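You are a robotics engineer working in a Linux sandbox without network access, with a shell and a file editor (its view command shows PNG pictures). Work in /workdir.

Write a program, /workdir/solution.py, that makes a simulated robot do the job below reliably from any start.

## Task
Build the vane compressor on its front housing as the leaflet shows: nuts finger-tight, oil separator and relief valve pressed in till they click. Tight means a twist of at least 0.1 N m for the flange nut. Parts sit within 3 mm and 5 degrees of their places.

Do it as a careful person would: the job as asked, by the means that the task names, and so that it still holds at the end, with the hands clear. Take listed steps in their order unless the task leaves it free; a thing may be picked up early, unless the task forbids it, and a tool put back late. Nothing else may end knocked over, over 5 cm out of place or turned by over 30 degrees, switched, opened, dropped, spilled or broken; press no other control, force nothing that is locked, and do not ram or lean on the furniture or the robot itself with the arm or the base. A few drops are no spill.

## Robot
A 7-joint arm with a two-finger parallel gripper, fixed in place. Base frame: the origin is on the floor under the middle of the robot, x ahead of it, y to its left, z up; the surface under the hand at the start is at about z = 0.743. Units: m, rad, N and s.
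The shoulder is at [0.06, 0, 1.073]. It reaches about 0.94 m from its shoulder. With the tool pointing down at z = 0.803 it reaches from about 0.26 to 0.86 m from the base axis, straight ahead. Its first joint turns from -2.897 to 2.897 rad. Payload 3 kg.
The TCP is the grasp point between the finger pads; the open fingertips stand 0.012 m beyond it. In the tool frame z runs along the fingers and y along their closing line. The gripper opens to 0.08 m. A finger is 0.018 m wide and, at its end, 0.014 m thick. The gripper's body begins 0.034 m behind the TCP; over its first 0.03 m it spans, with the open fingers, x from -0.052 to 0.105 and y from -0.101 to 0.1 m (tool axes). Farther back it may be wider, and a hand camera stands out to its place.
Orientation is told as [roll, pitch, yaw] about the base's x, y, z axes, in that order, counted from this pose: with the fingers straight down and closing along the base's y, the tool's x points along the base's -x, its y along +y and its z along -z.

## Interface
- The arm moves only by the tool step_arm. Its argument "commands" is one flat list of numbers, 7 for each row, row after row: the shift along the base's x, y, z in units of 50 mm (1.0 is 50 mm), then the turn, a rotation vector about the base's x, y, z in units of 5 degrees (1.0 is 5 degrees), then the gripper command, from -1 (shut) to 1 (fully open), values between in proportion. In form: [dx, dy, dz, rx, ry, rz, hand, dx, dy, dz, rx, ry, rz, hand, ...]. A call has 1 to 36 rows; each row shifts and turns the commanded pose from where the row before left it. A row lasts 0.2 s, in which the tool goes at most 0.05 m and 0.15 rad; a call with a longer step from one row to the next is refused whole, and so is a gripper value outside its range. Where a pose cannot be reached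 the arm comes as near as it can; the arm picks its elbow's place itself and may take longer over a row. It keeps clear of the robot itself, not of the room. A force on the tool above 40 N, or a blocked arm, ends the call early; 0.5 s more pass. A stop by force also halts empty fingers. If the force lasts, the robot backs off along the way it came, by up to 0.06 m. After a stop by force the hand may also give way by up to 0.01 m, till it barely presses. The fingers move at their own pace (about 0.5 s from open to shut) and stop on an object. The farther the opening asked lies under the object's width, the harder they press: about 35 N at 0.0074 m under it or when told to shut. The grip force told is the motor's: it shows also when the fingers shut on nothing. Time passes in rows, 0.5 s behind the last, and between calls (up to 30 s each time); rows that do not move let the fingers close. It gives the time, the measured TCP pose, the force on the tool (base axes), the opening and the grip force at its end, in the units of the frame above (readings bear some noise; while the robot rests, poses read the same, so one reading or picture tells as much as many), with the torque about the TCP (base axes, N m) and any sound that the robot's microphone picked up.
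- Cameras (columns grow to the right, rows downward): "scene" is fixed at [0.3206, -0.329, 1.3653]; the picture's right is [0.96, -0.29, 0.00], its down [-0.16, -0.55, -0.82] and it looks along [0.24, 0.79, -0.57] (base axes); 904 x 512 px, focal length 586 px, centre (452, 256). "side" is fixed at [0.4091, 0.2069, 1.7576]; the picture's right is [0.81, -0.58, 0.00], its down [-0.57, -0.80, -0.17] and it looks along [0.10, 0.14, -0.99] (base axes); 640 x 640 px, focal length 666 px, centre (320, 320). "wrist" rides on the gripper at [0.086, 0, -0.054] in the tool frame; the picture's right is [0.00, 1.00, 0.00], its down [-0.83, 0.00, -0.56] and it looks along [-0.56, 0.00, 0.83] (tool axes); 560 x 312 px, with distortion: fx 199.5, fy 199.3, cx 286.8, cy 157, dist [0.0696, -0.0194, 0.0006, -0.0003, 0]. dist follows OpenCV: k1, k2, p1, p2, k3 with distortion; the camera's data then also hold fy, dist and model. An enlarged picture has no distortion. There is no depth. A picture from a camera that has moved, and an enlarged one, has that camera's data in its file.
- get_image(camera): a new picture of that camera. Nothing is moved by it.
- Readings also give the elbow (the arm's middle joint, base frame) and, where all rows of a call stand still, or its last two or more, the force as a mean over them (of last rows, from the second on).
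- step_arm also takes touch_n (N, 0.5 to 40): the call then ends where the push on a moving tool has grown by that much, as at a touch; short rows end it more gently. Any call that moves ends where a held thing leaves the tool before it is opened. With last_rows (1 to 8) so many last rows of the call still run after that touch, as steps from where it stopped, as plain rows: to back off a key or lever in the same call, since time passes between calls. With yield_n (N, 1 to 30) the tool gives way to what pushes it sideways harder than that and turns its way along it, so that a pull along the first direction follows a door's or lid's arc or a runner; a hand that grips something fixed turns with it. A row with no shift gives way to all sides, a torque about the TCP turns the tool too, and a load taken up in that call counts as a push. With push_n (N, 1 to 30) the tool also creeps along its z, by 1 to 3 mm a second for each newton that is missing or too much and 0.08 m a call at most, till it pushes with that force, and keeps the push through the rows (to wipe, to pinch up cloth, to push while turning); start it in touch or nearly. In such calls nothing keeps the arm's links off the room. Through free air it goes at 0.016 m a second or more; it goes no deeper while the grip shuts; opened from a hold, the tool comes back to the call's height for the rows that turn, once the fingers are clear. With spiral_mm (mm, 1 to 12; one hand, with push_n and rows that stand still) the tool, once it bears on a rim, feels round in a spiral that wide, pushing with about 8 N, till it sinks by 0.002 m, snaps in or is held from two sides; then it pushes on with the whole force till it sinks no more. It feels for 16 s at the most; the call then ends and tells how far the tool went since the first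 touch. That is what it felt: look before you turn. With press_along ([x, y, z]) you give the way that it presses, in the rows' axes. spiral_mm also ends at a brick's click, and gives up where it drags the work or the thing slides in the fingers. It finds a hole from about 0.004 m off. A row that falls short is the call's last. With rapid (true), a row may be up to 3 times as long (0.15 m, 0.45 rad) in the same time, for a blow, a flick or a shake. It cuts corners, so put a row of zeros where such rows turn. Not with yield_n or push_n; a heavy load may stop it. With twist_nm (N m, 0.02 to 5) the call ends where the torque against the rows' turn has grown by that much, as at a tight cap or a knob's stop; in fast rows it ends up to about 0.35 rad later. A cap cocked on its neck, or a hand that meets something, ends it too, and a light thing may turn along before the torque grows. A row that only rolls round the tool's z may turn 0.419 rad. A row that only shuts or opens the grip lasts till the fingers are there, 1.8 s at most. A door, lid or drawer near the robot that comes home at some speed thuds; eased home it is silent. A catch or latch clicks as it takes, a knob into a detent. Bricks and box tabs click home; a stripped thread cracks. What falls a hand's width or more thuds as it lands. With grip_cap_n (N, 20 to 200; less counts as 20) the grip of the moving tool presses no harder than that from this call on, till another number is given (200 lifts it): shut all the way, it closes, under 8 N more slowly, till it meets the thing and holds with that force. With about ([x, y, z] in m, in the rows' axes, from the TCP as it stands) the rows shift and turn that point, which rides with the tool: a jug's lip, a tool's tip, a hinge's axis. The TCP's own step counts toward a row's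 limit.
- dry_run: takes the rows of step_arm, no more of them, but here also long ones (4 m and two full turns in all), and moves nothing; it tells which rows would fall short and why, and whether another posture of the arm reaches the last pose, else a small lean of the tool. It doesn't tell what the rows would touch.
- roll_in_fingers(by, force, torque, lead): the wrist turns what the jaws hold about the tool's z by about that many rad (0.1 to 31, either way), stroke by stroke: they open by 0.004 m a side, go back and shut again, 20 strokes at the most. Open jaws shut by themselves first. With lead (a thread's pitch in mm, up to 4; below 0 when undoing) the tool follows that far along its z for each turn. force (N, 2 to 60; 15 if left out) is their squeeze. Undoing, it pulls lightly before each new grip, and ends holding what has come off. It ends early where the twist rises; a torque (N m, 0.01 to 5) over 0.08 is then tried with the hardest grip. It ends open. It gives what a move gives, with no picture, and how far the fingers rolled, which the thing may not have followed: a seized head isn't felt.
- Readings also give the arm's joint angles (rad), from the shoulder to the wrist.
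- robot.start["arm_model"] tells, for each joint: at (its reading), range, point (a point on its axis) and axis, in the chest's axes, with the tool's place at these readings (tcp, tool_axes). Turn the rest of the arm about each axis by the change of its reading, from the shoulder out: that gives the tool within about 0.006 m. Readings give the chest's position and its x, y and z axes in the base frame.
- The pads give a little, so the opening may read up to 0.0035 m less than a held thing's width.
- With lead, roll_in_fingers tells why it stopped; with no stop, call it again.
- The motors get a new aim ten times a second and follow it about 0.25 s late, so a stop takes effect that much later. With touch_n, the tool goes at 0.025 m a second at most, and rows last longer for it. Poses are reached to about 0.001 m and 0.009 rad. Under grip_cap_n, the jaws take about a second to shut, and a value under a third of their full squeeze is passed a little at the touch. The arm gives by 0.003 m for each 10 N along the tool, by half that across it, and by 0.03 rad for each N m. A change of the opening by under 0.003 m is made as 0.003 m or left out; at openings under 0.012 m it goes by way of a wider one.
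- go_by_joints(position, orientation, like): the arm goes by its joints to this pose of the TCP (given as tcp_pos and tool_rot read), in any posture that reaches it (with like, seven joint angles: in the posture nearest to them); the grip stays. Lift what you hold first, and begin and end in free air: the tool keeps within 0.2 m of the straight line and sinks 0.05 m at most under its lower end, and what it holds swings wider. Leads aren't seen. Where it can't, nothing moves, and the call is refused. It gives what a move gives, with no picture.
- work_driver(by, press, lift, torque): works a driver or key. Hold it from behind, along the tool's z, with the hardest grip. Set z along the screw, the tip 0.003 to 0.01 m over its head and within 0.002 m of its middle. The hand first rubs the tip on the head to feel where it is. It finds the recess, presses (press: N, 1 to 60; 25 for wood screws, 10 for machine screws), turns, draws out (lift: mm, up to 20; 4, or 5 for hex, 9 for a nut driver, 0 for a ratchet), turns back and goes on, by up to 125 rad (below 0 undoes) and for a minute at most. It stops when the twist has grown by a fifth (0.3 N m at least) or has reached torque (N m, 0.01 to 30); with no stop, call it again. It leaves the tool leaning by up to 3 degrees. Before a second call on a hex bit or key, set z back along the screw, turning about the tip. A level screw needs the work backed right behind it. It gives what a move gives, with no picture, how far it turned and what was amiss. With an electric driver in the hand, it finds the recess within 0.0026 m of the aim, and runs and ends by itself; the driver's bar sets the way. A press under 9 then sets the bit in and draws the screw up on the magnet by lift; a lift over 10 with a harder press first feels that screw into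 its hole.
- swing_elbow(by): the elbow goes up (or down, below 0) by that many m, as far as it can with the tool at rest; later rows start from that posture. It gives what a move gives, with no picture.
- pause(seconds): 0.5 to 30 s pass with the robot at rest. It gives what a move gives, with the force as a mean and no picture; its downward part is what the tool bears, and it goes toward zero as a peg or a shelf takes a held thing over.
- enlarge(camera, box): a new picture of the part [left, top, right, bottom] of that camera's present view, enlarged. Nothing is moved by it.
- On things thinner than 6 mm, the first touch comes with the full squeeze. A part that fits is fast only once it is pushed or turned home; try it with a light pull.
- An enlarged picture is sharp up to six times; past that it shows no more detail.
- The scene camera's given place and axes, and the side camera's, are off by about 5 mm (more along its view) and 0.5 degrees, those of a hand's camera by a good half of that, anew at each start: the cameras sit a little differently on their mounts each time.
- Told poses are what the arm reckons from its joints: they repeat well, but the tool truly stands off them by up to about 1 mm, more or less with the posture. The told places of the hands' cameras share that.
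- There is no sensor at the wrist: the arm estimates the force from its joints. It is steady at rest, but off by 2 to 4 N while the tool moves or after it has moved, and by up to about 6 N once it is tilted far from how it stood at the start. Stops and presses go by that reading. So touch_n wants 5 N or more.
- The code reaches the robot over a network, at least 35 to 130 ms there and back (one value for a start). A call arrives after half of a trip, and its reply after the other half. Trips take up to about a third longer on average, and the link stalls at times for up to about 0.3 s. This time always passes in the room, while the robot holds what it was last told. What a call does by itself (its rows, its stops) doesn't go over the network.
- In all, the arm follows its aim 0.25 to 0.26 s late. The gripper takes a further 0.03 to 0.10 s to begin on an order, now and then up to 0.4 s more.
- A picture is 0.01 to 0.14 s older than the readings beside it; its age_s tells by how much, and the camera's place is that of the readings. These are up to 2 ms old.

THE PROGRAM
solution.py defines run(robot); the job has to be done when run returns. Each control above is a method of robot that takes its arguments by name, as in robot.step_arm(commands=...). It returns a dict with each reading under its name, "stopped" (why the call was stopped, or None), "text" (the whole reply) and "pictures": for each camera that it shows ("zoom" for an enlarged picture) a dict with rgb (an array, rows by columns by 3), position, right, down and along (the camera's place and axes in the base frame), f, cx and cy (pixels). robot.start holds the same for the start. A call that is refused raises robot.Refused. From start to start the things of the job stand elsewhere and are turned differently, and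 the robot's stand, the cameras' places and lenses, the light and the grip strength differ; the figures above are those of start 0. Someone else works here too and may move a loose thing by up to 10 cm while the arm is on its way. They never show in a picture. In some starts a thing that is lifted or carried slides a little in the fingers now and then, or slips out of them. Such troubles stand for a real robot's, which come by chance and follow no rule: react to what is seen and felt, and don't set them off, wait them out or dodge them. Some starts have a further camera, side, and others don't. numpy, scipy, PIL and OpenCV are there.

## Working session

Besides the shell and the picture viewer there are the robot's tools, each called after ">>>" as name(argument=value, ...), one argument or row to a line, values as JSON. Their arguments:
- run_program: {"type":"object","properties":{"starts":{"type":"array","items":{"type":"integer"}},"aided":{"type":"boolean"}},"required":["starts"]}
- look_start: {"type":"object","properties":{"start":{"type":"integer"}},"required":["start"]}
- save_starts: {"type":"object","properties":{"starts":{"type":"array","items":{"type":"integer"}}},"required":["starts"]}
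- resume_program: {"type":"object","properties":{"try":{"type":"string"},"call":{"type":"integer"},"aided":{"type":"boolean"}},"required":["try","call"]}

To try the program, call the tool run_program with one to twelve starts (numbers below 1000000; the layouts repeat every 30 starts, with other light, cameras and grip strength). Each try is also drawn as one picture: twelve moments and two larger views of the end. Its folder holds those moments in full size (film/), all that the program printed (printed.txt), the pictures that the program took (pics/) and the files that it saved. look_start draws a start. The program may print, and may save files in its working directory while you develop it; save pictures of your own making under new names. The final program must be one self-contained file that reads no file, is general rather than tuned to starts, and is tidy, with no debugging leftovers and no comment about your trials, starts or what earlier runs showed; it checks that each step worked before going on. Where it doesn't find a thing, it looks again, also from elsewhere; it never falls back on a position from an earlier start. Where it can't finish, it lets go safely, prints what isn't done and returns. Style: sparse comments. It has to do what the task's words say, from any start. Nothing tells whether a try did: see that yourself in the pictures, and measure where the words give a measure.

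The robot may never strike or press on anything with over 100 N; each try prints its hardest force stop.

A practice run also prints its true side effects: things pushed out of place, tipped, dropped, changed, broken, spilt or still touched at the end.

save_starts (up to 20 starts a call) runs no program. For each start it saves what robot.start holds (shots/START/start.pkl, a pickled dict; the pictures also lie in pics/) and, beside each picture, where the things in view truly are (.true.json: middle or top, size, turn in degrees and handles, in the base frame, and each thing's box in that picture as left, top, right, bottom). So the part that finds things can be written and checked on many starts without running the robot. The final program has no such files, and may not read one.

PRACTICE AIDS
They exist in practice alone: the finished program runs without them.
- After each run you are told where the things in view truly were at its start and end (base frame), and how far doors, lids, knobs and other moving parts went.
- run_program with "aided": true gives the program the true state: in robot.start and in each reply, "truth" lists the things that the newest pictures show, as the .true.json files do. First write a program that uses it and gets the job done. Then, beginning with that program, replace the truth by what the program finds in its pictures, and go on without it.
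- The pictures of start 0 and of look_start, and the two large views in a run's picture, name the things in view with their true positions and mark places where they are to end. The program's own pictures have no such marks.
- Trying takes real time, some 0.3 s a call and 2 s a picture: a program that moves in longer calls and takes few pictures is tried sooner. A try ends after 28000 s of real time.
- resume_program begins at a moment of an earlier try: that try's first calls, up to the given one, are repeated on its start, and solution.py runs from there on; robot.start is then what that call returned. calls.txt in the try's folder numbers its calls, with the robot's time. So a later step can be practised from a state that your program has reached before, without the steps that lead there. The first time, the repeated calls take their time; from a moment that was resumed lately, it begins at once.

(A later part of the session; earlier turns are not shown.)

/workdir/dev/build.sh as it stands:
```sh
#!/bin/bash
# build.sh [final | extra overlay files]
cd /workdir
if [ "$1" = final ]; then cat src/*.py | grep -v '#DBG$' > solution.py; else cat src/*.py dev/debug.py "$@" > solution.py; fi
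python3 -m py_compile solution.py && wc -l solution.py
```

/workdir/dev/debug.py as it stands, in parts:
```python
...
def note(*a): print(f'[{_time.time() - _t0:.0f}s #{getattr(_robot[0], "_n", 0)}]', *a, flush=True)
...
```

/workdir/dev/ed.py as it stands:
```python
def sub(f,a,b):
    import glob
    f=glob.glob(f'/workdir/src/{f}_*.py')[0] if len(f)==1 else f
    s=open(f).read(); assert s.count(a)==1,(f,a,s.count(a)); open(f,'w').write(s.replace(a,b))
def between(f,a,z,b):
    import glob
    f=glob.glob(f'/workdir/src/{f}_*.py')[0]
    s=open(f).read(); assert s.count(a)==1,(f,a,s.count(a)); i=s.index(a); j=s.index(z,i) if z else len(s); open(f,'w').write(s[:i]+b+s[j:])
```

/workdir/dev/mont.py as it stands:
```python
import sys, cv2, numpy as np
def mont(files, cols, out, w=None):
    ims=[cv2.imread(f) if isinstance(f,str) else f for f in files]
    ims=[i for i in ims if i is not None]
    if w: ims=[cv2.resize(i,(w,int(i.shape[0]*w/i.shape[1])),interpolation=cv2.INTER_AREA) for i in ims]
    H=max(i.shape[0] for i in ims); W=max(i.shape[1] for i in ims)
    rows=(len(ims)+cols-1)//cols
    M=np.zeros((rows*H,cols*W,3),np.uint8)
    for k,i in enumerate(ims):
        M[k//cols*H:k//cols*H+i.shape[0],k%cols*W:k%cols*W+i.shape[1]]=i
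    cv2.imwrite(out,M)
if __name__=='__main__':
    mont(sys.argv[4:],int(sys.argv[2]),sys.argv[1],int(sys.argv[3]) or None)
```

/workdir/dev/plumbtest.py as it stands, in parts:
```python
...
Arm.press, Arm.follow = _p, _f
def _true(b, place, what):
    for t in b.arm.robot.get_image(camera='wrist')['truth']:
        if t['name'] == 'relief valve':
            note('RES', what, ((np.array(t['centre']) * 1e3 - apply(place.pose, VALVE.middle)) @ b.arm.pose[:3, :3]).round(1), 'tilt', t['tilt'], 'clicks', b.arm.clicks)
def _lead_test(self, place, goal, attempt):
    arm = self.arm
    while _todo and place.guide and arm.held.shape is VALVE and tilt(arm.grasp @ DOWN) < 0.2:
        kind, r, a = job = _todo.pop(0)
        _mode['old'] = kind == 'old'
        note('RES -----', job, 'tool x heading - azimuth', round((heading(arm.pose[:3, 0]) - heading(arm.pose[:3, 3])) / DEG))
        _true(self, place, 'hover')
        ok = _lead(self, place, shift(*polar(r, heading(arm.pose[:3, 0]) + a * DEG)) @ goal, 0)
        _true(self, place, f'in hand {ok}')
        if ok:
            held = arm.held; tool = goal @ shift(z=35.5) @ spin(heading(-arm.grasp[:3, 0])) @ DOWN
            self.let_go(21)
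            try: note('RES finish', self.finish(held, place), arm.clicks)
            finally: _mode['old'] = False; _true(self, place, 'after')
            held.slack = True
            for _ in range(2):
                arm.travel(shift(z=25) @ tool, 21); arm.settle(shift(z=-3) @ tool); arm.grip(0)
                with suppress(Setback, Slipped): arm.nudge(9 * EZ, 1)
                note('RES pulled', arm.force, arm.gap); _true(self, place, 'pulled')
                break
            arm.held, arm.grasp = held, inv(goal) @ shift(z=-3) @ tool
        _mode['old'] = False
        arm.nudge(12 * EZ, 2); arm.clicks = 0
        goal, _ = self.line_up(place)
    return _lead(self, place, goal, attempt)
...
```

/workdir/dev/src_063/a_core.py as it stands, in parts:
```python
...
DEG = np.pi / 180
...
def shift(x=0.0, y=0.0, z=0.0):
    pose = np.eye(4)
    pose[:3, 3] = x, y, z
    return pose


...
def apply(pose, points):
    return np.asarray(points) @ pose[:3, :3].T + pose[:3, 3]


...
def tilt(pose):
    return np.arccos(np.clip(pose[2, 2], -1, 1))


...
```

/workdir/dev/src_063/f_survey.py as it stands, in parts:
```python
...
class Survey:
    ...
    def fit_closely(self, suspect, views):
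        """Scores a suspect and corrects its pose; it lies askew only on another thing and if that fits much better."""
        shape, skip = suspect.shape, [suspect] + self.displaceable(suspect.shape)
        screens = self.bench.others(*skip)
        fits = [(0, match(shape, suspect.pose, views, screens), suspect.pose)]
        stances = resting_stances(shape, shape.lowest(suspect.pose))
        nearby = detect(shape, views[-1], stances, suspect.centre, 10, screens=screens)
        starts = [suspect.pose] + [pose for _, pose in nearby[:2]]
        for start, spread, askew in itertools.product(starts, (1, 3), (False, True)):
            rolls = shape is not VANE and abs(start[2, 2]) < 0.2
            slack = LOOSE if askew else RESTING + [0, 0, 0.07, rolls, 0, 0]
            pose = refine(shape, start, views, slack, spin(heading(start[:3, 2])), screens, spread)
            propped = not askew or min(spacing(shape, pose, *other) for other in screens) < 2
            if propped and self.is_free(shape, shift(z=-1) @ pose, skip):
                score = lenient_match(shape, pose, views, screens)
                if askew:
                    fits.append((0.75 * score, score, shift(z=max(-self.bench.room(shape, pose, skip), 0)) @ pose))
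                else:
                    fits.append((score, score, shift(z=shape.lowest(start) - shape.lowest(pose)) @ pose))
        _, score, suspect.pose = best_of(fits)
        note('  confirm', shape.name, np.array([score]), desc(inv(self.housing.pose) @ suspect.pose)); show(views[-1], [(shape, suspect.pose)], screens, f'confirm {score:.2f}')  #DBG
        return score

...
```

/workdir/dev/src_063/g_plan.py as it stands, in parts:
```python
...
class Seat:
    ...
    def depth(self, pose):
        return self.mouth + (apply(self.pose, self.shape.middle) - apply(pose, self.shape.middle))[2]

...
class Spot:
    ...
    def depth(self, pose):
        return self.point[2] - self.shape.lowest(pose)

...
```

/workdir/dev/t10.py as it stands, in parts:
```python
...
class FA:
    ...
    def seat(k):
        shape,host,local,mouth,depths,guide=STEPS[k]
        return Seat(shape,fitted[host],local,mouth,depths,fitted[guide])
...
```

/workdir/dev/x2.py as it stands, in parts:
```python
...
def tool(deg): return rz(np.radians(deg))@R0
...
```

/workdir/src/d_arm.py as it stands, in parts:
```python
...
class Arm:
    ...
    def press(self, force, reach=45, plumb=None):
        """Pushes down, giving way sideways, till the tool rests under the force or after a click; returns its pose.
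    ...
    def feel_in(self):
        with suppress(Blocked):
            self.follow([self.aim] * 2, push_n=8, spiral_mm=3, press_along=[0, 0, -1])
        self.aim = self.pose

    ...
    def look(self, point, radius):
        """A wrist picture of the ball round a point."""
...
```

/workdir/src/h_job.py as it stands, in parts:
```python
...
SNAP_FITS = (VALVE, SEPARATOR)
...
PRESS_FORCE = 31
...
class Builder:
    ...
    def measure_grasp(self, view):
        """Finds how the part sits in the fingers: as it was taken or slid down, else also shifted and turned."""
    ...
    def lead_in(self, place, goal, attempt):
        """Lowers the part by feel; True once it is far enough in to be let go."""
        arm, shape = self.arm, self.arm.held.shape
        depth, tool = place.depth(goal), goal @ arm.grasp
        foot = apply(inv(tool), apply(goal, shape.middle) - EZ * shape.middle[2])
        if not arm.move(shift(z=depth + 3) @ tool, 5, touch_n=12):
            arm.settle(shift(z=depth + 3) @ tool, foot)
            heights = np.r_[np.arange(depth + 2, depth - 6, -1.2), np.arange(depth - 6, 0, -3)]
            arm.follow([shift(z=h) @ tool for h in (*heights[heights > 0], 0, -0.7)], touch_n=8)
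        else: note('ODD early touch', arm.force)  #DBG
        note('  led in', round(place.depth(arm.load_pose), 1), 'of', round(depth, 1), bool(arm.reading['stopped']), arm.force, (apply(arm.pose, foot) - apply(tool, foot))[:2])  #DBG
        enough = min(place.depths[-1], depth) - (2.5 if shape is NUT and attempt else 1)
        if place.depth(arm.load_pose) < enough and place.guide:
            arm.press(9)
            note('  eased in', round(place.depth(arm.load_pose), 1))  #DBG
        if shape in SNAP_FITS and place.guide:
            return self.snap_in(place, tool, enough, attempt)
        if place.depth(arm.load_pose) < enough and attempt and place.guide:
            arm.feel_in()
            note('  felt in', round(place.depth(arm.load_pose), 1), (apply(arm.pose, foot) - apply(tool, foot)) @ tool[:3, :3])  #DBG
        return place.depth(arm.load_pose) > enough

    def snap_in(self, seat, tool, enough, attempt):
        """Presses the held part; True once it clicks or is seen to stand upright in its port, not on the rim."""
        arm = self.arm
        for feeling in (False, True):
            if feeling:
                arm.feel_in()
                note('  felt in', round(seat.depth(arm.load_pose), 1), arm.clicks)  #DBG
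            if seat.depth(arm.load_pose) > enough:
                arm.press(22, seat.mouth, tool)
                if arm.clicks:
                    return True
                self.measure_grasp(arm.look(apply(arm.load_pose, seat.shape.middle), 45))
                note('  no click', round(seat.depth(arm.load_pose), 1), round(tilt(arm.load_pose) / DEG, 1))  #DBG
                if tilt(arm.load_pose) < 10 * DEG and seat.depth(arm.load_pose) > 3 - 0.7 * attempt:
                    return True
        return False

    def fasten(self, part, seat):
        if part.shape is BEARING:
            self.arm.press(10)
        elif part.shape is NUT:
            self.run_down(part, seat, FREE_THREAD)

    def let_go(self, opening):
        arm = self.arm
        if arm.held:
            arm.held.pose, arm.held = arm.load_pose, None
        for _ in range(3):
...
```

View /tmp/m2.png

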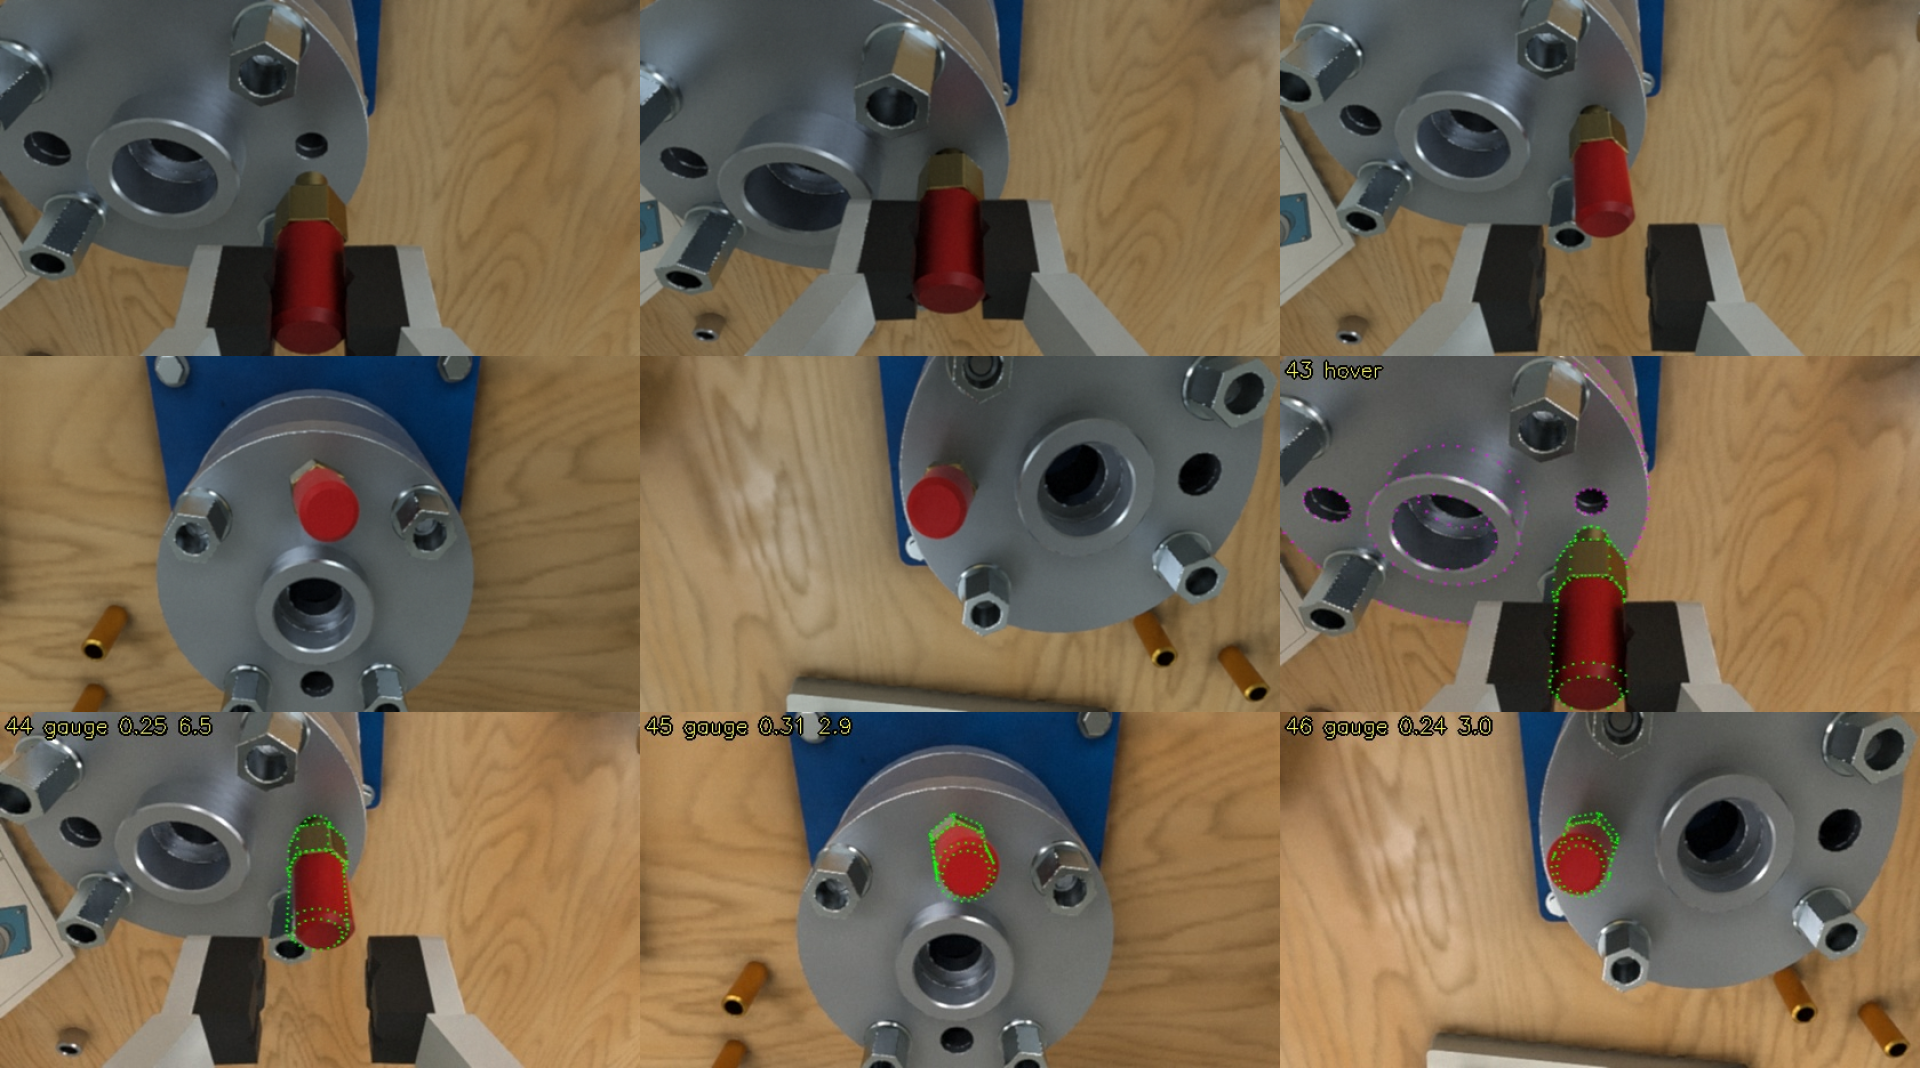

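```bash
cd /workdir/dev; export PYTHONPATH=.:$PYTHONPATH
python3 - <<'E'
from ed import sub
sub('h', "            arm.press(9)\n", "            arm.press(*((13, place.mouth, tool) if shape in SNAP_FITS else (9,)))\n")
E
python3 - <<'E'
import re
p='/workdir/src/h_job.py'
s=open(p).read()
a=s.index("        if place.depth(arm.load_pose) < enough and place.guide:\n")
b=s.index("    def fasten(self")
s=s[:a]+'''        if shape in SNAP_FITS and place.guide:
            return self.snap_in(place, tool, attempt)
        if place.depth(arm.load_pose) < enough and place.guide:
            arm.press(9)
            note('  eased in', round(place.depth(arm.load_pose), 1))  #DBG
        if place.depth(arm.load_pose) < enough and attempt and place.guide:
            arm.feel_in()
            note('  felt in', round(place.depth(arm.load_pose), 1), (apply(arm.pose, foot) - apply(tool, foot)) @ tool[:3, :3])  #DBG
        return place.depth(arm.load_pose) > enough

    def snap_in(self, seat, tool, attempt):
        """Presses the held part harder and harder while it is in its port, not on the rim; True if it ends there."""
        arm = self.arm
        if seat.depth(arm.load_pose) < ENTERED:
            arm.press(13, seat.mouth, tool)
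            note('  eased in', round(seat.depth(arm.load_pose), 1))  #DBG
        for feeling in (False, True):
            if feeling:
                arm.feel_in()
                note('  felt in', round(seat.depth(arm.load_pose), 1), arm.clicks)  #DBG
            if seat.depth(arm.load_pose) > ENTERED:
                for force in (22, PRESS_FORCE):
                    arm.press(force, seat.mouth, tool)
                    if arm.clicks:
                        return True
                    self.measure_grasp(arm.look(apply(arm.load_pose, seat.shape.middle), 45))
                    note('  no click', round(seat.depth(arm.load_pose), 1), round(tilt(arm.load_pose) / DEG, 1))  #DBG
                    if tilt(arm.load_pose) > 10 * DEG or seat.depth(arm.load_pose) < 3 - 0.7 * attempt:
                        break
                else:
                    return True
        return False

'''+s[b:]
s=s.replace("seat.depth(arm.load_pose) < ENTERED","seat.depth(arm.load_pose) < enough").replace("seat.depth(arm.load_pose) > ENTERED","seat.depth(arm.load_pose) > enough")
s=s.replace("self.snap_in(place, tool, attempt)","self.snap_in(place, tool, enough, attempt)").replace("def snap_in(self, seat, tool, attempt)","def snap_in(self, seat, tool, enough, attempt)")
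open(p,'w').write(s)
t=open('plumbtest.py').read()
t=re.sub(r"_todo = .*","_todo = [('new', 0, 0), ('new', 0.8, 0), ('new', 0.8, 180), ('new', 1.6, 90), ('new', 1.6, 0)]",t,1)
t=t.replace("shift(z=-3)","shift(z=-1)").replace("def _true(b, place, what):\n","def _true(b, place, what):\n    return\n")
open('plumbtest.py','w').write(t)
E
python3 resume.py 065_start1216 6 7; ./build.sh dev/plumbtest.py /tmp/ov.py; sed -n 386,393p ../runs/065_start1216/calls.txt
```

```text
[]
2425 solution.py
386 732.0 s step_arm
387 733.4 s step_arm
388 735.0 s step_arm
389 735.1 s enlarge
390 735.8 s get_image
391 741.8 s step_arm
392 741.8 s enlarge
393 742.8 s step_arm<stdin>:44: DeprecationWarning: 'count' is passed as positional argument
```

>>> resume_program(
  try="065_start1216",
  call=389,
)

```text
start 1216: the program ran to its end; ended at 1060 s after 221 calls; force stops 1, the hardest at 40 N; side effects: none; picture: runs/066_start1216/film.png
truly, at the start (base frame, m): needle bearing middle [0.785, 0.533, 0.756], turned 171.0 degrees; needle bearing middle [0.641, 0.498, 0.756], turned 79.0 degrees; oval cylinder middle [0.451, 0.386, 0.768], turned 155.0 degrees; slotted rotor middle [0.433, 0.142, 0.8], turned 101.0 degrees; vane middle [0.545, -0.015, 0.773], turned 0.0 degrees; vane middle [0.545, -0.041, 0.773], turned 0.0 degrees; vane middle [0.545, -0.067, 0.773], turned 0.0 degrees; vane middle [0.545, -0.093, 0.773], turned 0.0 degrees; vane middle [0.545, -0.119, 0.773], turned 0.0 degrees; valve sleeve middle [0.717, 0.069, 0.768], turned 121.0 degrees; valve sleeve middle [0.774, 0.054, 0.768], turned 141.0 degrees; end plate middle [0.668, 0.333, 0.761], turned -47.0 degrees; flange nut middle [0.52, 0.235, 0.757], turned -76.0 degrees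; flange nut middle [0.535, 0.198, 0.757], turned -85.0 degrees; flange nut middle [0.486, 0.174, 0.757], turned -97.0 degrees; flange nut middle [0.585, 0.049, 0.757], turned 35.0 degrees
truly, at the end (base frame, m): needle bearing middle [0.785, 0.533, 0.756], turned 171.0 degrees; needle bearing middle [0.641, 0.498, 0.756], turned 79.0 degrees; oval cylinder middle [0.632, 0.17, 0.83], turned -80.0 degrees; slotted rotor middle [0.433, 0.142, 0.8], turned 101.0 degrees; vane middle [0.545, -0.015, 0.773], turned 0.0 degrees; vane middle [0.545, -0.041, 0.773], turned 0.0 degrees; vane middle [0.545, -0.067, 0.773], turned 0.0 degrees; vane middle [0.545, -0.093, 0.773], turned 0.0 degrees; vane middle [0.545, -0.119, 0.773], turned 0.0 degrees; valve sleeve middle [0.717, 0.069, 0.768], turned 121.0 degrees; valve sleeve middle [0.774, 0.054, 0.768], turned 141.0 degrees; end plate middle [0.632, 0.17, 0.863], turned -80.0 degrees; flange nut middle [0.668, 0.151, 0.873], turned -88.0 degrees; flange nut middle [0.66, 0.198, 0.873], turned -88.0 degrees; flange nut middle [0.61, 0.134, 0.873], turned -88.0 degrees; flange nut middle [0.6, 0.195, 0.873], turned 33.0 degrees
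```

```bash
cd /workdir; r=$(ls -d runs/066_*); grep -E "RES|no click|gauged|grasp now|^the|checkpoint|stopped|gripped|Error|led in|eased|felt" $r/printed.txt | sed 's/^\[[0-9]*s #[0-9]*\] *//' | cut -c1-330
```

```text
checkpoint 6 [-0.335, 0.314, 0.583, 2.147, -0.251, 0.747, 0.106]
gripped 13.2 30.0 [0.4 0.8 2.1]
RES ----- ('new', 0, 0) tool x heading - azimuth -97
led in 0.4 of 8.0 True [-1.8  0.7  4.1] [-0.06  0.3 ]
RES press 13 (-0.5,-0.1,-6.5|-2,2,8) (-0.5,-0.1,-6.1|-2,2,10) (-0.3,-0.3,-5.6|-2,5,13) (-0.3,-0.2,-5.6|-2,3,11) (-0.2,-0.2,-5.1|-3,3,12) (-0.3,-0.2,-5.3|-3,3,13) (-0.4,-0.2,-5.3|-0,1,5)
eased in 2.7
RES press 22 (-0.4,-0.3,-4.8|-0,4,16) (-0.3,-0.5,-3.8|-0,5,18) (-0.2,-0.5,-0.1|-3,3,14)! (-0.2,-0.4,-0.1|-2,4,18)! (-0.3,-0.5,-0.1|-1,4,7)!
gauged 0.72 0.0
RES press 31 (-0.4,-0.1,0.2|-2,5,18)! (-0.5,-0.1,0.2|-1,8,27)! (-0.6,-0.2,0.2|-1,9,30)! (-0.7,-0.1,0.2|-1,2,7)!
gauged 0.68 0.0
RES finish True 1
RES pulled [-1.5  0.9  2.1] 13.2
RES ----- ('new', 0.8, 0) tool x heading - azimuth -97
led in 0.9 of 8.0 True [-1.   1.1  5.6] [-0.1   0.73]
RES press 13 (-0.9,-0.2,-6.4|-3,1,9) (-0.8,-0.2,-6.4|-5,0,9) (-0.8,-0.2,-6.2|-5,1,11) (-1.0,-0.2,-6.2|-1,0,5)
eased in 1.8
RES press 22 (-0.7,-0.1,-5.7|-2,3,14) (-0.9,0.1,-4.7|-2,3,17) (-0.8,0.2,-4.2|-4,1,17) (-0.8,0.1,0.1|-4,-0,13)! (-0.8,0.1,0.1|-5,1,18)! (-0.9,0.2,0.1|0,-4,4)!
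gauged 0.72 0.0
RES press 31 (-0.0,0.3,0.4|1,2,16)! (0.0,0.2,0.4|1,8,27)! (0.0,0.1,0.4|1,9,29)! (-0.1,0.1,0.4|1,9,31)! (-0.0,0.4,0.4|0,-1,7)!
gauged 0.72 0.0
RES finish True 1
RES pulled [ 0.5 -0.1  1.8] 13.2
RES ----- ('new', 0.8, 180) tool x heading - azimuth -97
led in 0.4 of 8.0 True [-1.   1.   5.7] [-0.19 -0.49]
RES press 13 (0.4,-0.1,-7.0|2,2,9) (0.4,-0.0,-6.7|3,1,11) (0.3,-0.0,-6.6|3,1,12) (0.4,-0.1,-6.9|0,1,7)
eased in 1.1
felt in 3.8 0
ODD FORCE stopped in row 2: the force on the tool passed its limit at 40 N (the readings a
RES press 22 (-0.5,-0.3,-2.8|-1,9,15) (-0.6,-0.1,-2.2|-1,10,20) (-0.6,-0.1,-2.2|-1,10,20) (-0.5,0.1,-2.0|-3,7,22)
gauged 0.57 0.0
RES press 31 (0.3,-1.1,0.0|2,3,15)! (1.1,-0.7,0.3|4,5,24)! (0.8,-0.6,0.3|7,6,29)! (0.7,-0.5,0.3|8,6,30)! (1.4,-0.6,0.2|1,3,4)!
gauged 0.69 0.0
RES finish True 1
RES pulled [-0.3  0.3  1.7] 13.2
grasp now 0.57(-0.0,-0.2,1.4)0.0deg
RES ----- ('new', 1.6, 90) tool x heading - azimuth -97
led in -0.9 of 8.0 True [-2.4  0.4  1.9] [0.31 0.2 ]
RES press 13 (-0.1,0.5,-7.5|-2,5,7) (-0.1,0.6,-7.0|-1,6,9) (-0.2,0.8,-6.4|-1,4,11) (-0.2,0.8,-6.4|-1,4,11) (-0.4,0.9,-7.1|-2,2,4)
eased in 0.9
felt in 2.0 0
RES press 22 (1.0,2.3,-4.7|1,4,14) (0.9,2.3,-3.9|2,2,15) (0.4,2.3,-3.0|5,1,18) (0.3,2.3,-2.7|5,2,20) (0.2,2.3,-2.7|5,2,21) (0.3,2.2,-2.7|1,-2,5)
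grasp now 0.60(0.0,0.2,1.2)0.0deg
no click 4.1 1.2
RES press 31 (0.3,2.2,-2.7|2,2,17) (0.1,2.0,0.8|2,4,18)! (0.1,2.0,0.8|3,4,25)! (0.1,2.0,0.8|1,3,6)!
gauged 0.66 0.0
RES press 31 (-0.3,-1.0,0.3|-1,2,15)! (-0.0,-0.9,0.4|1,3,24)! (-0.0,-0.9,0.4|-1,3,28)! (-0.0,-0.9,0.4|-1,1,30)! (-0.1,-1.1,0.3|1,2,5)!
gauged 0.73 0.0
RES finish True 1
RES pulled [-0.7  0.9  0.8] 13.2
RES ----- ('new', 1.6, 0) tool x heading - azimuth -97
led in 0.1 of 8.0 True [-1.4  0.2  3. ] [ 0.48 -0.5 ]
RES press 13 (0.0,-0.7,-7.9|-0,2,9) (0.0,-0.6,-7.9|1,1,10) (0.0,-0.7,-7.9|0,4,14) (0.0,-0.7,-7.9|-1,0,2)
eased in 0.1
felt in 2.7 0
RES press 22 (-0.3,0.8,-4.3|0,2,12) (-0.4,0.8,-2.9|-0,3,17) (-0.4,0.9,-2.6|0,1,18) (-0.5,1.0,-2.3|1,3,21) (-0.5,1.0,-2.3|1,3,21) (-0.5,0.8,-2.3|1,1,6)
grasp now 0.61(0.7,0.2,1.4)3.0deg
no click 4.3 3.1
RES press 31 (-0.6,0.8,-2.3|1,4,15) (-0.6,0.4,1.2|-1,5,19)! (-0.6,0.5,1.3|-1,4,26)! (-0.7,0.4,1.3|1,1,7)!
gauged 0.61 0.0
RES press 31 (-0.9,-1.2,0.5|-1,1,14)! (-0.8,-1.2,0.5|-2,1,24)! (-0.8,-1.2,0.5|-2,3,29)! (-0.8,-1.2,0.5|-3,-0,30)! (-0.9,-1.3,0.5|-0,1,6)!
gauged 0.73 0.0
RES finish True 1
RES pulled [-1.4  0.   1.7] 13.2
led in 1.3 of 8.0 True [-0.9 -0.7  5. ] [0.24 0.16]
RES press 22 (-0.4,-0.5,-6.0|1,1,13) (-0.2,-0.2,-4.5|1,3,16) (-0.1,-0.2,-4.2|-1,3,19) (-0.1,-0.2,-3.8|-1,3,20) (-0.1,-0.2,-3.8|-1,3,21) (-0.1,-0.2,-3.9|0,-1,6)
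no click 3.8 0.1
RES press 31 (-0.2,-0.2,-3.9|1,1,15) (-0.2,-0.5,0.2|1,3,17)! (-0.2,-0.5,0.4|2,6,26)! (-0.2,-0.3,0.9|-0,2,27)! (-0.2,-0.3,0.9|0,3,30)! (-0.2,-0.3,0.9|0,-2,6)!
gauged 0.71 0.0
RES press 31 (-0.2,0.1,0.6|-0,5,14)! (-0.3,0.0,0.6|1,9,26)! (-0.4,-0.1,0.6|1,10,30)! (-0.3,0.1,0.6|-1,2,5)!
gauged 0.75 0.0
checkpoint 7 [-0.346, 0.286, 0.653, 2.161, -0.246, 0.768, -1.25]
```

```bash
cd /workdir/dev; export PYTHONPATH=.:$PYTHONPATH
python3 - <<'E'
from ed import sub
sub('d', "A slender part would tip that way: the tool keeps over the pose plumb, and gives way only along gripping jaws.", "With plumb, a pose, it keeps over that, so that a slender part stays upright; it gives way only along the jaws.")
E
./build.sh final; cp ../solution.py final_067.py; cp -r ../src src_067; diff final_063.py final_067.py; awk 'length>120' ../solution.py | wc -l; python3 -m pyflakes ../solution.py 2>&1 | head; grep -n "note(\|show(\|DBG\|truth\|open(" ../solution.py | head
```

```text
2266 solution.py
927,928c927,931
<     def press(self, force, reach=45):
<         """Pushes down, giving way sideways, till the tool rests under the force or after a click; returns its pose."""
---
>     def press(self, force, reach=45, plumb=None):
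>         """Pushes down, giving way sideways, till the tool rests under the force or after a click; returns its pose.
> 
>         With plumb, a pose, it keeps over that, so that a slender part stays upright; it gives way only along the jaws.
>         """
936c939,943
<             step = np.append(np.clip(load[:2] * 0.12, -1, 1), -down)
---
>             aside = load * 0.12
>             if plumb is not None:
>                 back, jaws = 0.7 * (plumb - self.pose)[:3, 3], self.pose[:3, 1] * bool(self.held)
>                 aside = back + jaws * (jaws @ (aside - back))
>             step = np.append(np.clip(aside[:2], -1, 1), -down)
2079a2087,2088
>         if shape in SNAP_FITS and place.guide:
>             return self.snap_in(place, tool, enough, attempt)
2082,2083d2090
<         if shape in SNAP_FITS and place.guide:
<             return self.snap_in(place, enough, attempt)
2088,2089c2095,2096
<     def snap_in(self, seat, enough, attempt):
<         """Presses the held part; True once it clicks or is seen to stand upright in its port, not on the rim."""
---
>     def snap_in(self, seat, tool, enough, attempt):
>         """Presses the held part harder and harder while it is in its port, not on the rim; True if it ends there."""
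2090a2098,2099
>         if seat.depth(arm.load_pose) < enough:
>             arm.press(13, seat.mouth, tool)
2095,2099c2104,2111
<                 arm.press(22, seat.mouth)
<                 if arm.clicks:
<                     return True
<                 self.measure_grasp(arm.look(apply(arm.load_pose, seat.shape.middle), 45))
<                 if tilt(arm.load_pose) < 10 * DEG and seat.depth(arm.load_pose) > 3 - 0.7 * attempt:
---
>                 for force in (22, PRESS_FORCE):
>                     arm.press(force, seat.mouth, tool)
>                     if arm.clicks:
>                         return True
>                     self.measure_grasp(arm.look(apply(arm.load_pose, seat.shape.middle), 45))
>                     if tilt(arm.load_pose) > 10 * DEG or seat.depth(arm.load_pose) < 3 - 0.7 * attempt:
>                         break
>                 else:
2233c2245
<             height = arm.press(PRESS_FORCE)[2, 3] - tool[2, 3] + 1
---
>             height = arm.press(PRESS_FORCE, plumb=tool if shape in SNAP_FITS else None)[2, 3] - tool[2, 3] + 1
0
python3.13: No module named pyflakes
```

>>> run_program(
  starts=[1428,1441,1475,1511],
)

```text
start 1428: the program ran to its end; ended at 1174 s after 682 calls; force stops 0; side effects: none; picture: runs/067_start1428/film.png
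truly, at the start (base frame, m): needle bearing middle [0.748, 0.133, 0.742], turned -104.0 degrees; needle bearing middle [0.667, 0.414, 0.742], turned -28.0 degrees; oval cylinder middle [0.511, 0.267, 0.754], turned 131.0 degrees; slotted rotor middle [0.441, 0.099, 0.786], turned 2.0 degrees; vane middle [0.519, -0.169, 0.759], turned 44.0 degrees; vane middle [0.537, -0.188, 0.759], turned 44.0 degrees; vane middle [0.556, -0.207, 0.759], turned 44.0 degrees; vane middle [0.574, -0.225, 0.759], turned 44.0 degrees; vane middle [0.592, -0.244, 0.759], turned 44.0 degrees; valve sleeve middle [0.461, 0.029, 0.754], turned 70.0 degrees; valve sleeve middle [0.54, 0.169, 0.754], turned -149.0 degrees; end plate middle [0.66, 0.277, 0.747], turned 3.0 degrees; flange nut middle [0.596, 0.174, 0.743], turned -67.0 degrees; flange nut middle [0.496, 0.153, 0.743], turned -52.0 degrees; flange nut middle [0.517, 0.022, 0.743], turned -69.0 degrees; flange nut middle [0.528, -0.022, 0.743], turned -98.0 degrees
truly, at the end (base frame, m): needle bearing middle [0.634, 0.076, 0.788], turned -87.0 degrees; needle bearing middle [0.634, 0.076, 0.855], turned -25.0 degrees; oval cylinder middle [0.634, 0.077, 0.816], turned -83.0 degrees; slotted rotor middle [0.634, 0.076, 0.81], turned -6.0 degrees; vane middle [0.616, 0.081, 0.816], turned 138.0 degrees; vane middle [0.633, 0.094, 0.816], turned 66.0 degrees; vane middle [0.624, 0.061, 0.816], turned -149.0 degrees; vane middle [0.645, 0.062, 0.816], turned -77.0 degrees; vane middle [0.651, 0.082, 0.816], turned -6.0 degrees; valve sleeve middle [0.673, 0.081, 0.816], turned 38.0 degrees; valve sleeve middle [0.594, 0.072, 0.816], turned -155.0 degrees; end plate middle [0.634, 0.077, 0.849], turned -83.0 degrees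; flange nut middle [0.669, 0.057, 0.859], turned 31.0 degrees; flange nut middle [0.611, 0.042, 0.859], turned -30.0 degrees; flange nut middle [0.603, 0.104, 0.859], turned -90.0 degrees; flange nut middle [0.664, 0.103, 0.859], turned -90.0 degrees
The compressor is built.

start 1441: the program ran to its end; ended at 1173 s after 693 calls; force stops 1, the hardest at 40 N; side effects: none; picture: runs/067_start1441/film.png
truly, at the start (base frame, m): needle bearing middle [0.83, 0.036, 0.748], turned 88.0 degrees; needle bearing middle [0.543, 0.042, 0.748], turned -103.0 degrees; oval cylinder middle [0.603, 0.139, 0.76], turned 85.0 degrees; slotted rotor middle [0.365, -0.196, 0.792], turned 38.0 degrees; vane middle [0.487, -0.318, 0.765], turned -12.0 degrees; vane middle [0.481, -0.343, 0.765], turned -12.0 degrees; vane middle [0.476, -0.369, 0.765], turned -12.0 degrees; vane middle [0.47, -0.394, 0.765], turned -12.0 degrees; vane middle [0.465, -0.419, 0.765], turned -12.0 degrees; valve sleeve middle [0.561, -0.489, 0.76], turned -2.0 degrees; valve sleeve middle [0.588, 0.012, 0.76], turned 16.0 degrees; end plate middle [0.729, -0.027, 0.753], turned -106.0 degrees; flange nut middle [0.584, -0.058, 0.749], turned -146.0 degrees; flange nut middle [0.492, -0.098, 0.749], turned -97.0 degrees; flange nut middle [0.471, -0.152, 0.749], turned -126.0 degrees; flange nut middle [0.478, -0.2, 0.749], turned -64.0 degrees
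truly, at the end (base frame, m): needle bearing middle [0.61, -0.185, 0.794], turned 169.0 degrees; needle bearing middle [0.611, -0.186, 0.86], turned -103.0 degrees; oval cylinder middle [0.61, -0.185, 0.822], turned -102.0 degrees; slotted rotor middle [0.61, -0.185, 0.816], turned 42.0 degrees; vane middle [0.628, -0.187, 0.822], turned -30.0 degrees; vane middle [0.615, -0.203, 0.822], turned -101.0 degrees; vane middle [0.595, -0.195, 0.822], turned -173.0 degrees; vane middle [0.617, -0.169, 0.822], turned 42.0 degrees; vane middle [0.596, -0.174, 0.822], turned 114.0 degrees; valve sleeve middle [0.648, -0.194, 0.822], turned 4.0 degrees; valve sleeve middle [0.571, -0.177, 0.822], turned 94.0 degrees; end plate middle [0.61, -0.185, 0.855], turned -102.0 degrees; flange nut middle [0.577, -0.21, 0.865], turned -175.0 degrees; flange nut middle [0.647, -0.169, 0.865], turned -117.0 degrees; flange nut middle [0.638, -0.215, 0.865], turned -176.0 degrees; flange nut middle [0.59, -0.149, 0.865], turned -55.0 degrees
the flange nut has moved
The compressor is built.

start 1475: the program ran to its end; ended at 1309 s after 784 calls; force stops 0; side effects: none; picture: runs/067_start1475/film.png
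truly, at the start (base frame, m): needle bearing middle [0.497, 0.199, 0.741], turned 159.0 degrees; needle bearing middle [0.853, 0.316, 0.741], turned 166.0 degrees; oval cylinder middle [0.752, 0.393, 0.753], turned 15.0 degrees; slotted rotor middle [0.719, 0.098, 0.785], turned -34.0 degrees; vane middle [0.629, 0.044, 0.758], turned 12.0 degrees; vane middle [0.634, 0.019, 0.758], turned 12.0 degrees; vane middle [0.639, -0.007, 0.758], turned 12.0 degrees; vane middle [0.644, -0.032, 0.758], turned 12.0 degrees; vane middle [0.649, -0.058, 0.758], turned 12.0 degrees; valve sleeve middle [0.883, 0.23, 0.753], turned 95.0 degrees; valve sleeve middle [0.883, 0.073, 0.753], turned 72.0 degrees; end plate middle [0.568, 0.562, 0.746], turned 72.0 degrees; flange nut middle [0.605, 0.313, 0.742], turned -126.0 degrees; flange nut middle [0.591, 0.183, 0.742], turned 79.0 degrees; flange nut middle [0.641, 0.225, 0.742], turned -75.0 degrees; flange nut middle [0.615, 0.114, 0.742], turned -83.0 degrees
truly, at the end (base frame, m): needle bearing middle [0.737, 0.249, 0.853], turned 159.0 degrees; needle bearing middle [0.736, 0.249, 0.787], turned -14.0 degrees; oval cylinder middle [0.737, 0.249, 0.815], turned -77.0 degrees; slotted rotor middle [0.737, 0.249, 0.809], turned 1.0 degrees; vane middle [0.753, 0.257, 0.815], turned 1.0 degrees; vane middle [0.749, 0.236, 0.815], turned -71.0 degrees; vane middle [0.728, 0.233, 0.815], turned -142.0 degrees; vane middle [0.719, 0.252, 0.815], turned 145.0 degrees; vane middle [0.734, 0.267, 0.815], turned 73.0 degrees; valve sleeve middle [0.698, 0.24, 0.815], turned 2.0 degrees; valve sleeve middle [0.775, 0.259, 0.815], turned 178.0 degrees; end plate middle [0.737, 0.249, 0.848], turned -77.0 degrees; flange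 nut middle [0.764, 0.28, 0.858], turned -150.0 degrees; flange nut middle [0.774, 0.234, 0.858], turned 90.0 degrees; flange nut middle [0.717, 0.213, 0.858], turned -89.0 degrees; flange nut middle [0.703, 0.274, 0.858], turned -89.0 degrees
the needle bearing lay where the fingers cannot take it
the flange nut is no longer where it was
The compressor is built.

start 1511: the program ran to its end; ended at 1206 s after 718 calls; force stops 0; side effects: none; picture: runs/067_start1511/film.png
truly, at the start (base frame, m): needle bearing middle [0.649, 0.583, 0.752], turned 111.0 degrees; needle bearing middle [0.497, 0.456, 0.752], turned -112.0 degrees; oval cylinder middle [0.386, 0.454, 0.764], turned -72.0 degrees; slotted rotor middle [0.712, 0.475, 0.796], turned 158.0 degrees; vane middle [0.622, 0.235, 0.769], turned 29.0 degrees; vane middle [0.635, 0.212, 0.769], turned 29.0 degrees; vane middle [0.648, 0.19, 0.769], turned 29.0 degrees; vane middle [0.66, 0.167, 0.769], turned 29.0 degrees; vane middle [0.673, 0.144, 0.769], turned 29.0 degrees; valve sleeve middle [0.603, 0.043, 0.764], turned -154.0 degrees; valve sleeve middle [0.866, 0.16, 0.764], turned -28.0 degrees; end plate middle [0.555, 0.542, 0.757], turned -56.0 degrees; flange nut middle [0.494, 0.404, 0.753], turned -57.0 degrees; flange nut middle [0.527, 0.338, 0.753], turned -28.0 degrees; flange nut middle [0.476, 0.366, 0.753], turned -143.0 degrees; flange nut middle [0.551, 0.252, 0.753], turned -29.0 degrees
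truly, at the end (base frame, m): needle bearing middle [0.633, 0.396, 0.864], turned 70.0 degrees; needle bearing middle [0.633, 0.396, 0.798], turned -16.0 degrees; oval cylinder middle [0.633, 0.396, 0.826], turned -58.0 degrees; slotted rotor middle [0.633, 0.396, 0.82], turned 158.0 degrees; vane middle [0.647, 0.407, 0.826], turned 14.0 degrees; vane middle [0.648, 0.386, 0.826], turned -58.0 degrees; vane middle [0.629, 0.378, 0.826], turned -129.0 degrees; vane middle [0.615, 0.394, 0.826], turned 158.0 degrees; vane middle [0.626, 0.412, 0.826], turned 86.0 degrees; valve sleeve middle [0.666, 0.417, 0.826], turned 171.0 degrees; valve sleeve middle [0.599, 0.375, 0.826], turned -62.0 degrees; end plate middle [0.633, 0.396, 0.859], turned -58.0 degrees; flange nut middle [0.649, 0.434, 0.869], turned -10.0 degrees; flange nut middle [0.627, 0.355, 0.869], turned -11.0 degrees; flange nut middle [0.674, 0.394, 0.869], turned -131.0 degrees; flange nut middle [0.594, 0.409, 0.869], turned -71.0 degrees
the flange nut is no longer where it was
The compressor is built.
```

```bash
cd /workdir/dev; PYTHONPATH=.:$PYTHONPATH python3 mont.py /tmp/m2.png 4 480 $(for r in ../runs/067_*; do ls $r/pics/*.png | sort -t/ -k5 -n | tail -1; done) $(for r in ../runs/067_*; do ls $r/pics/*.png | sort -t/ -k5 -n | tail -5 | head -1; done)
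```

```text
(no output)
```

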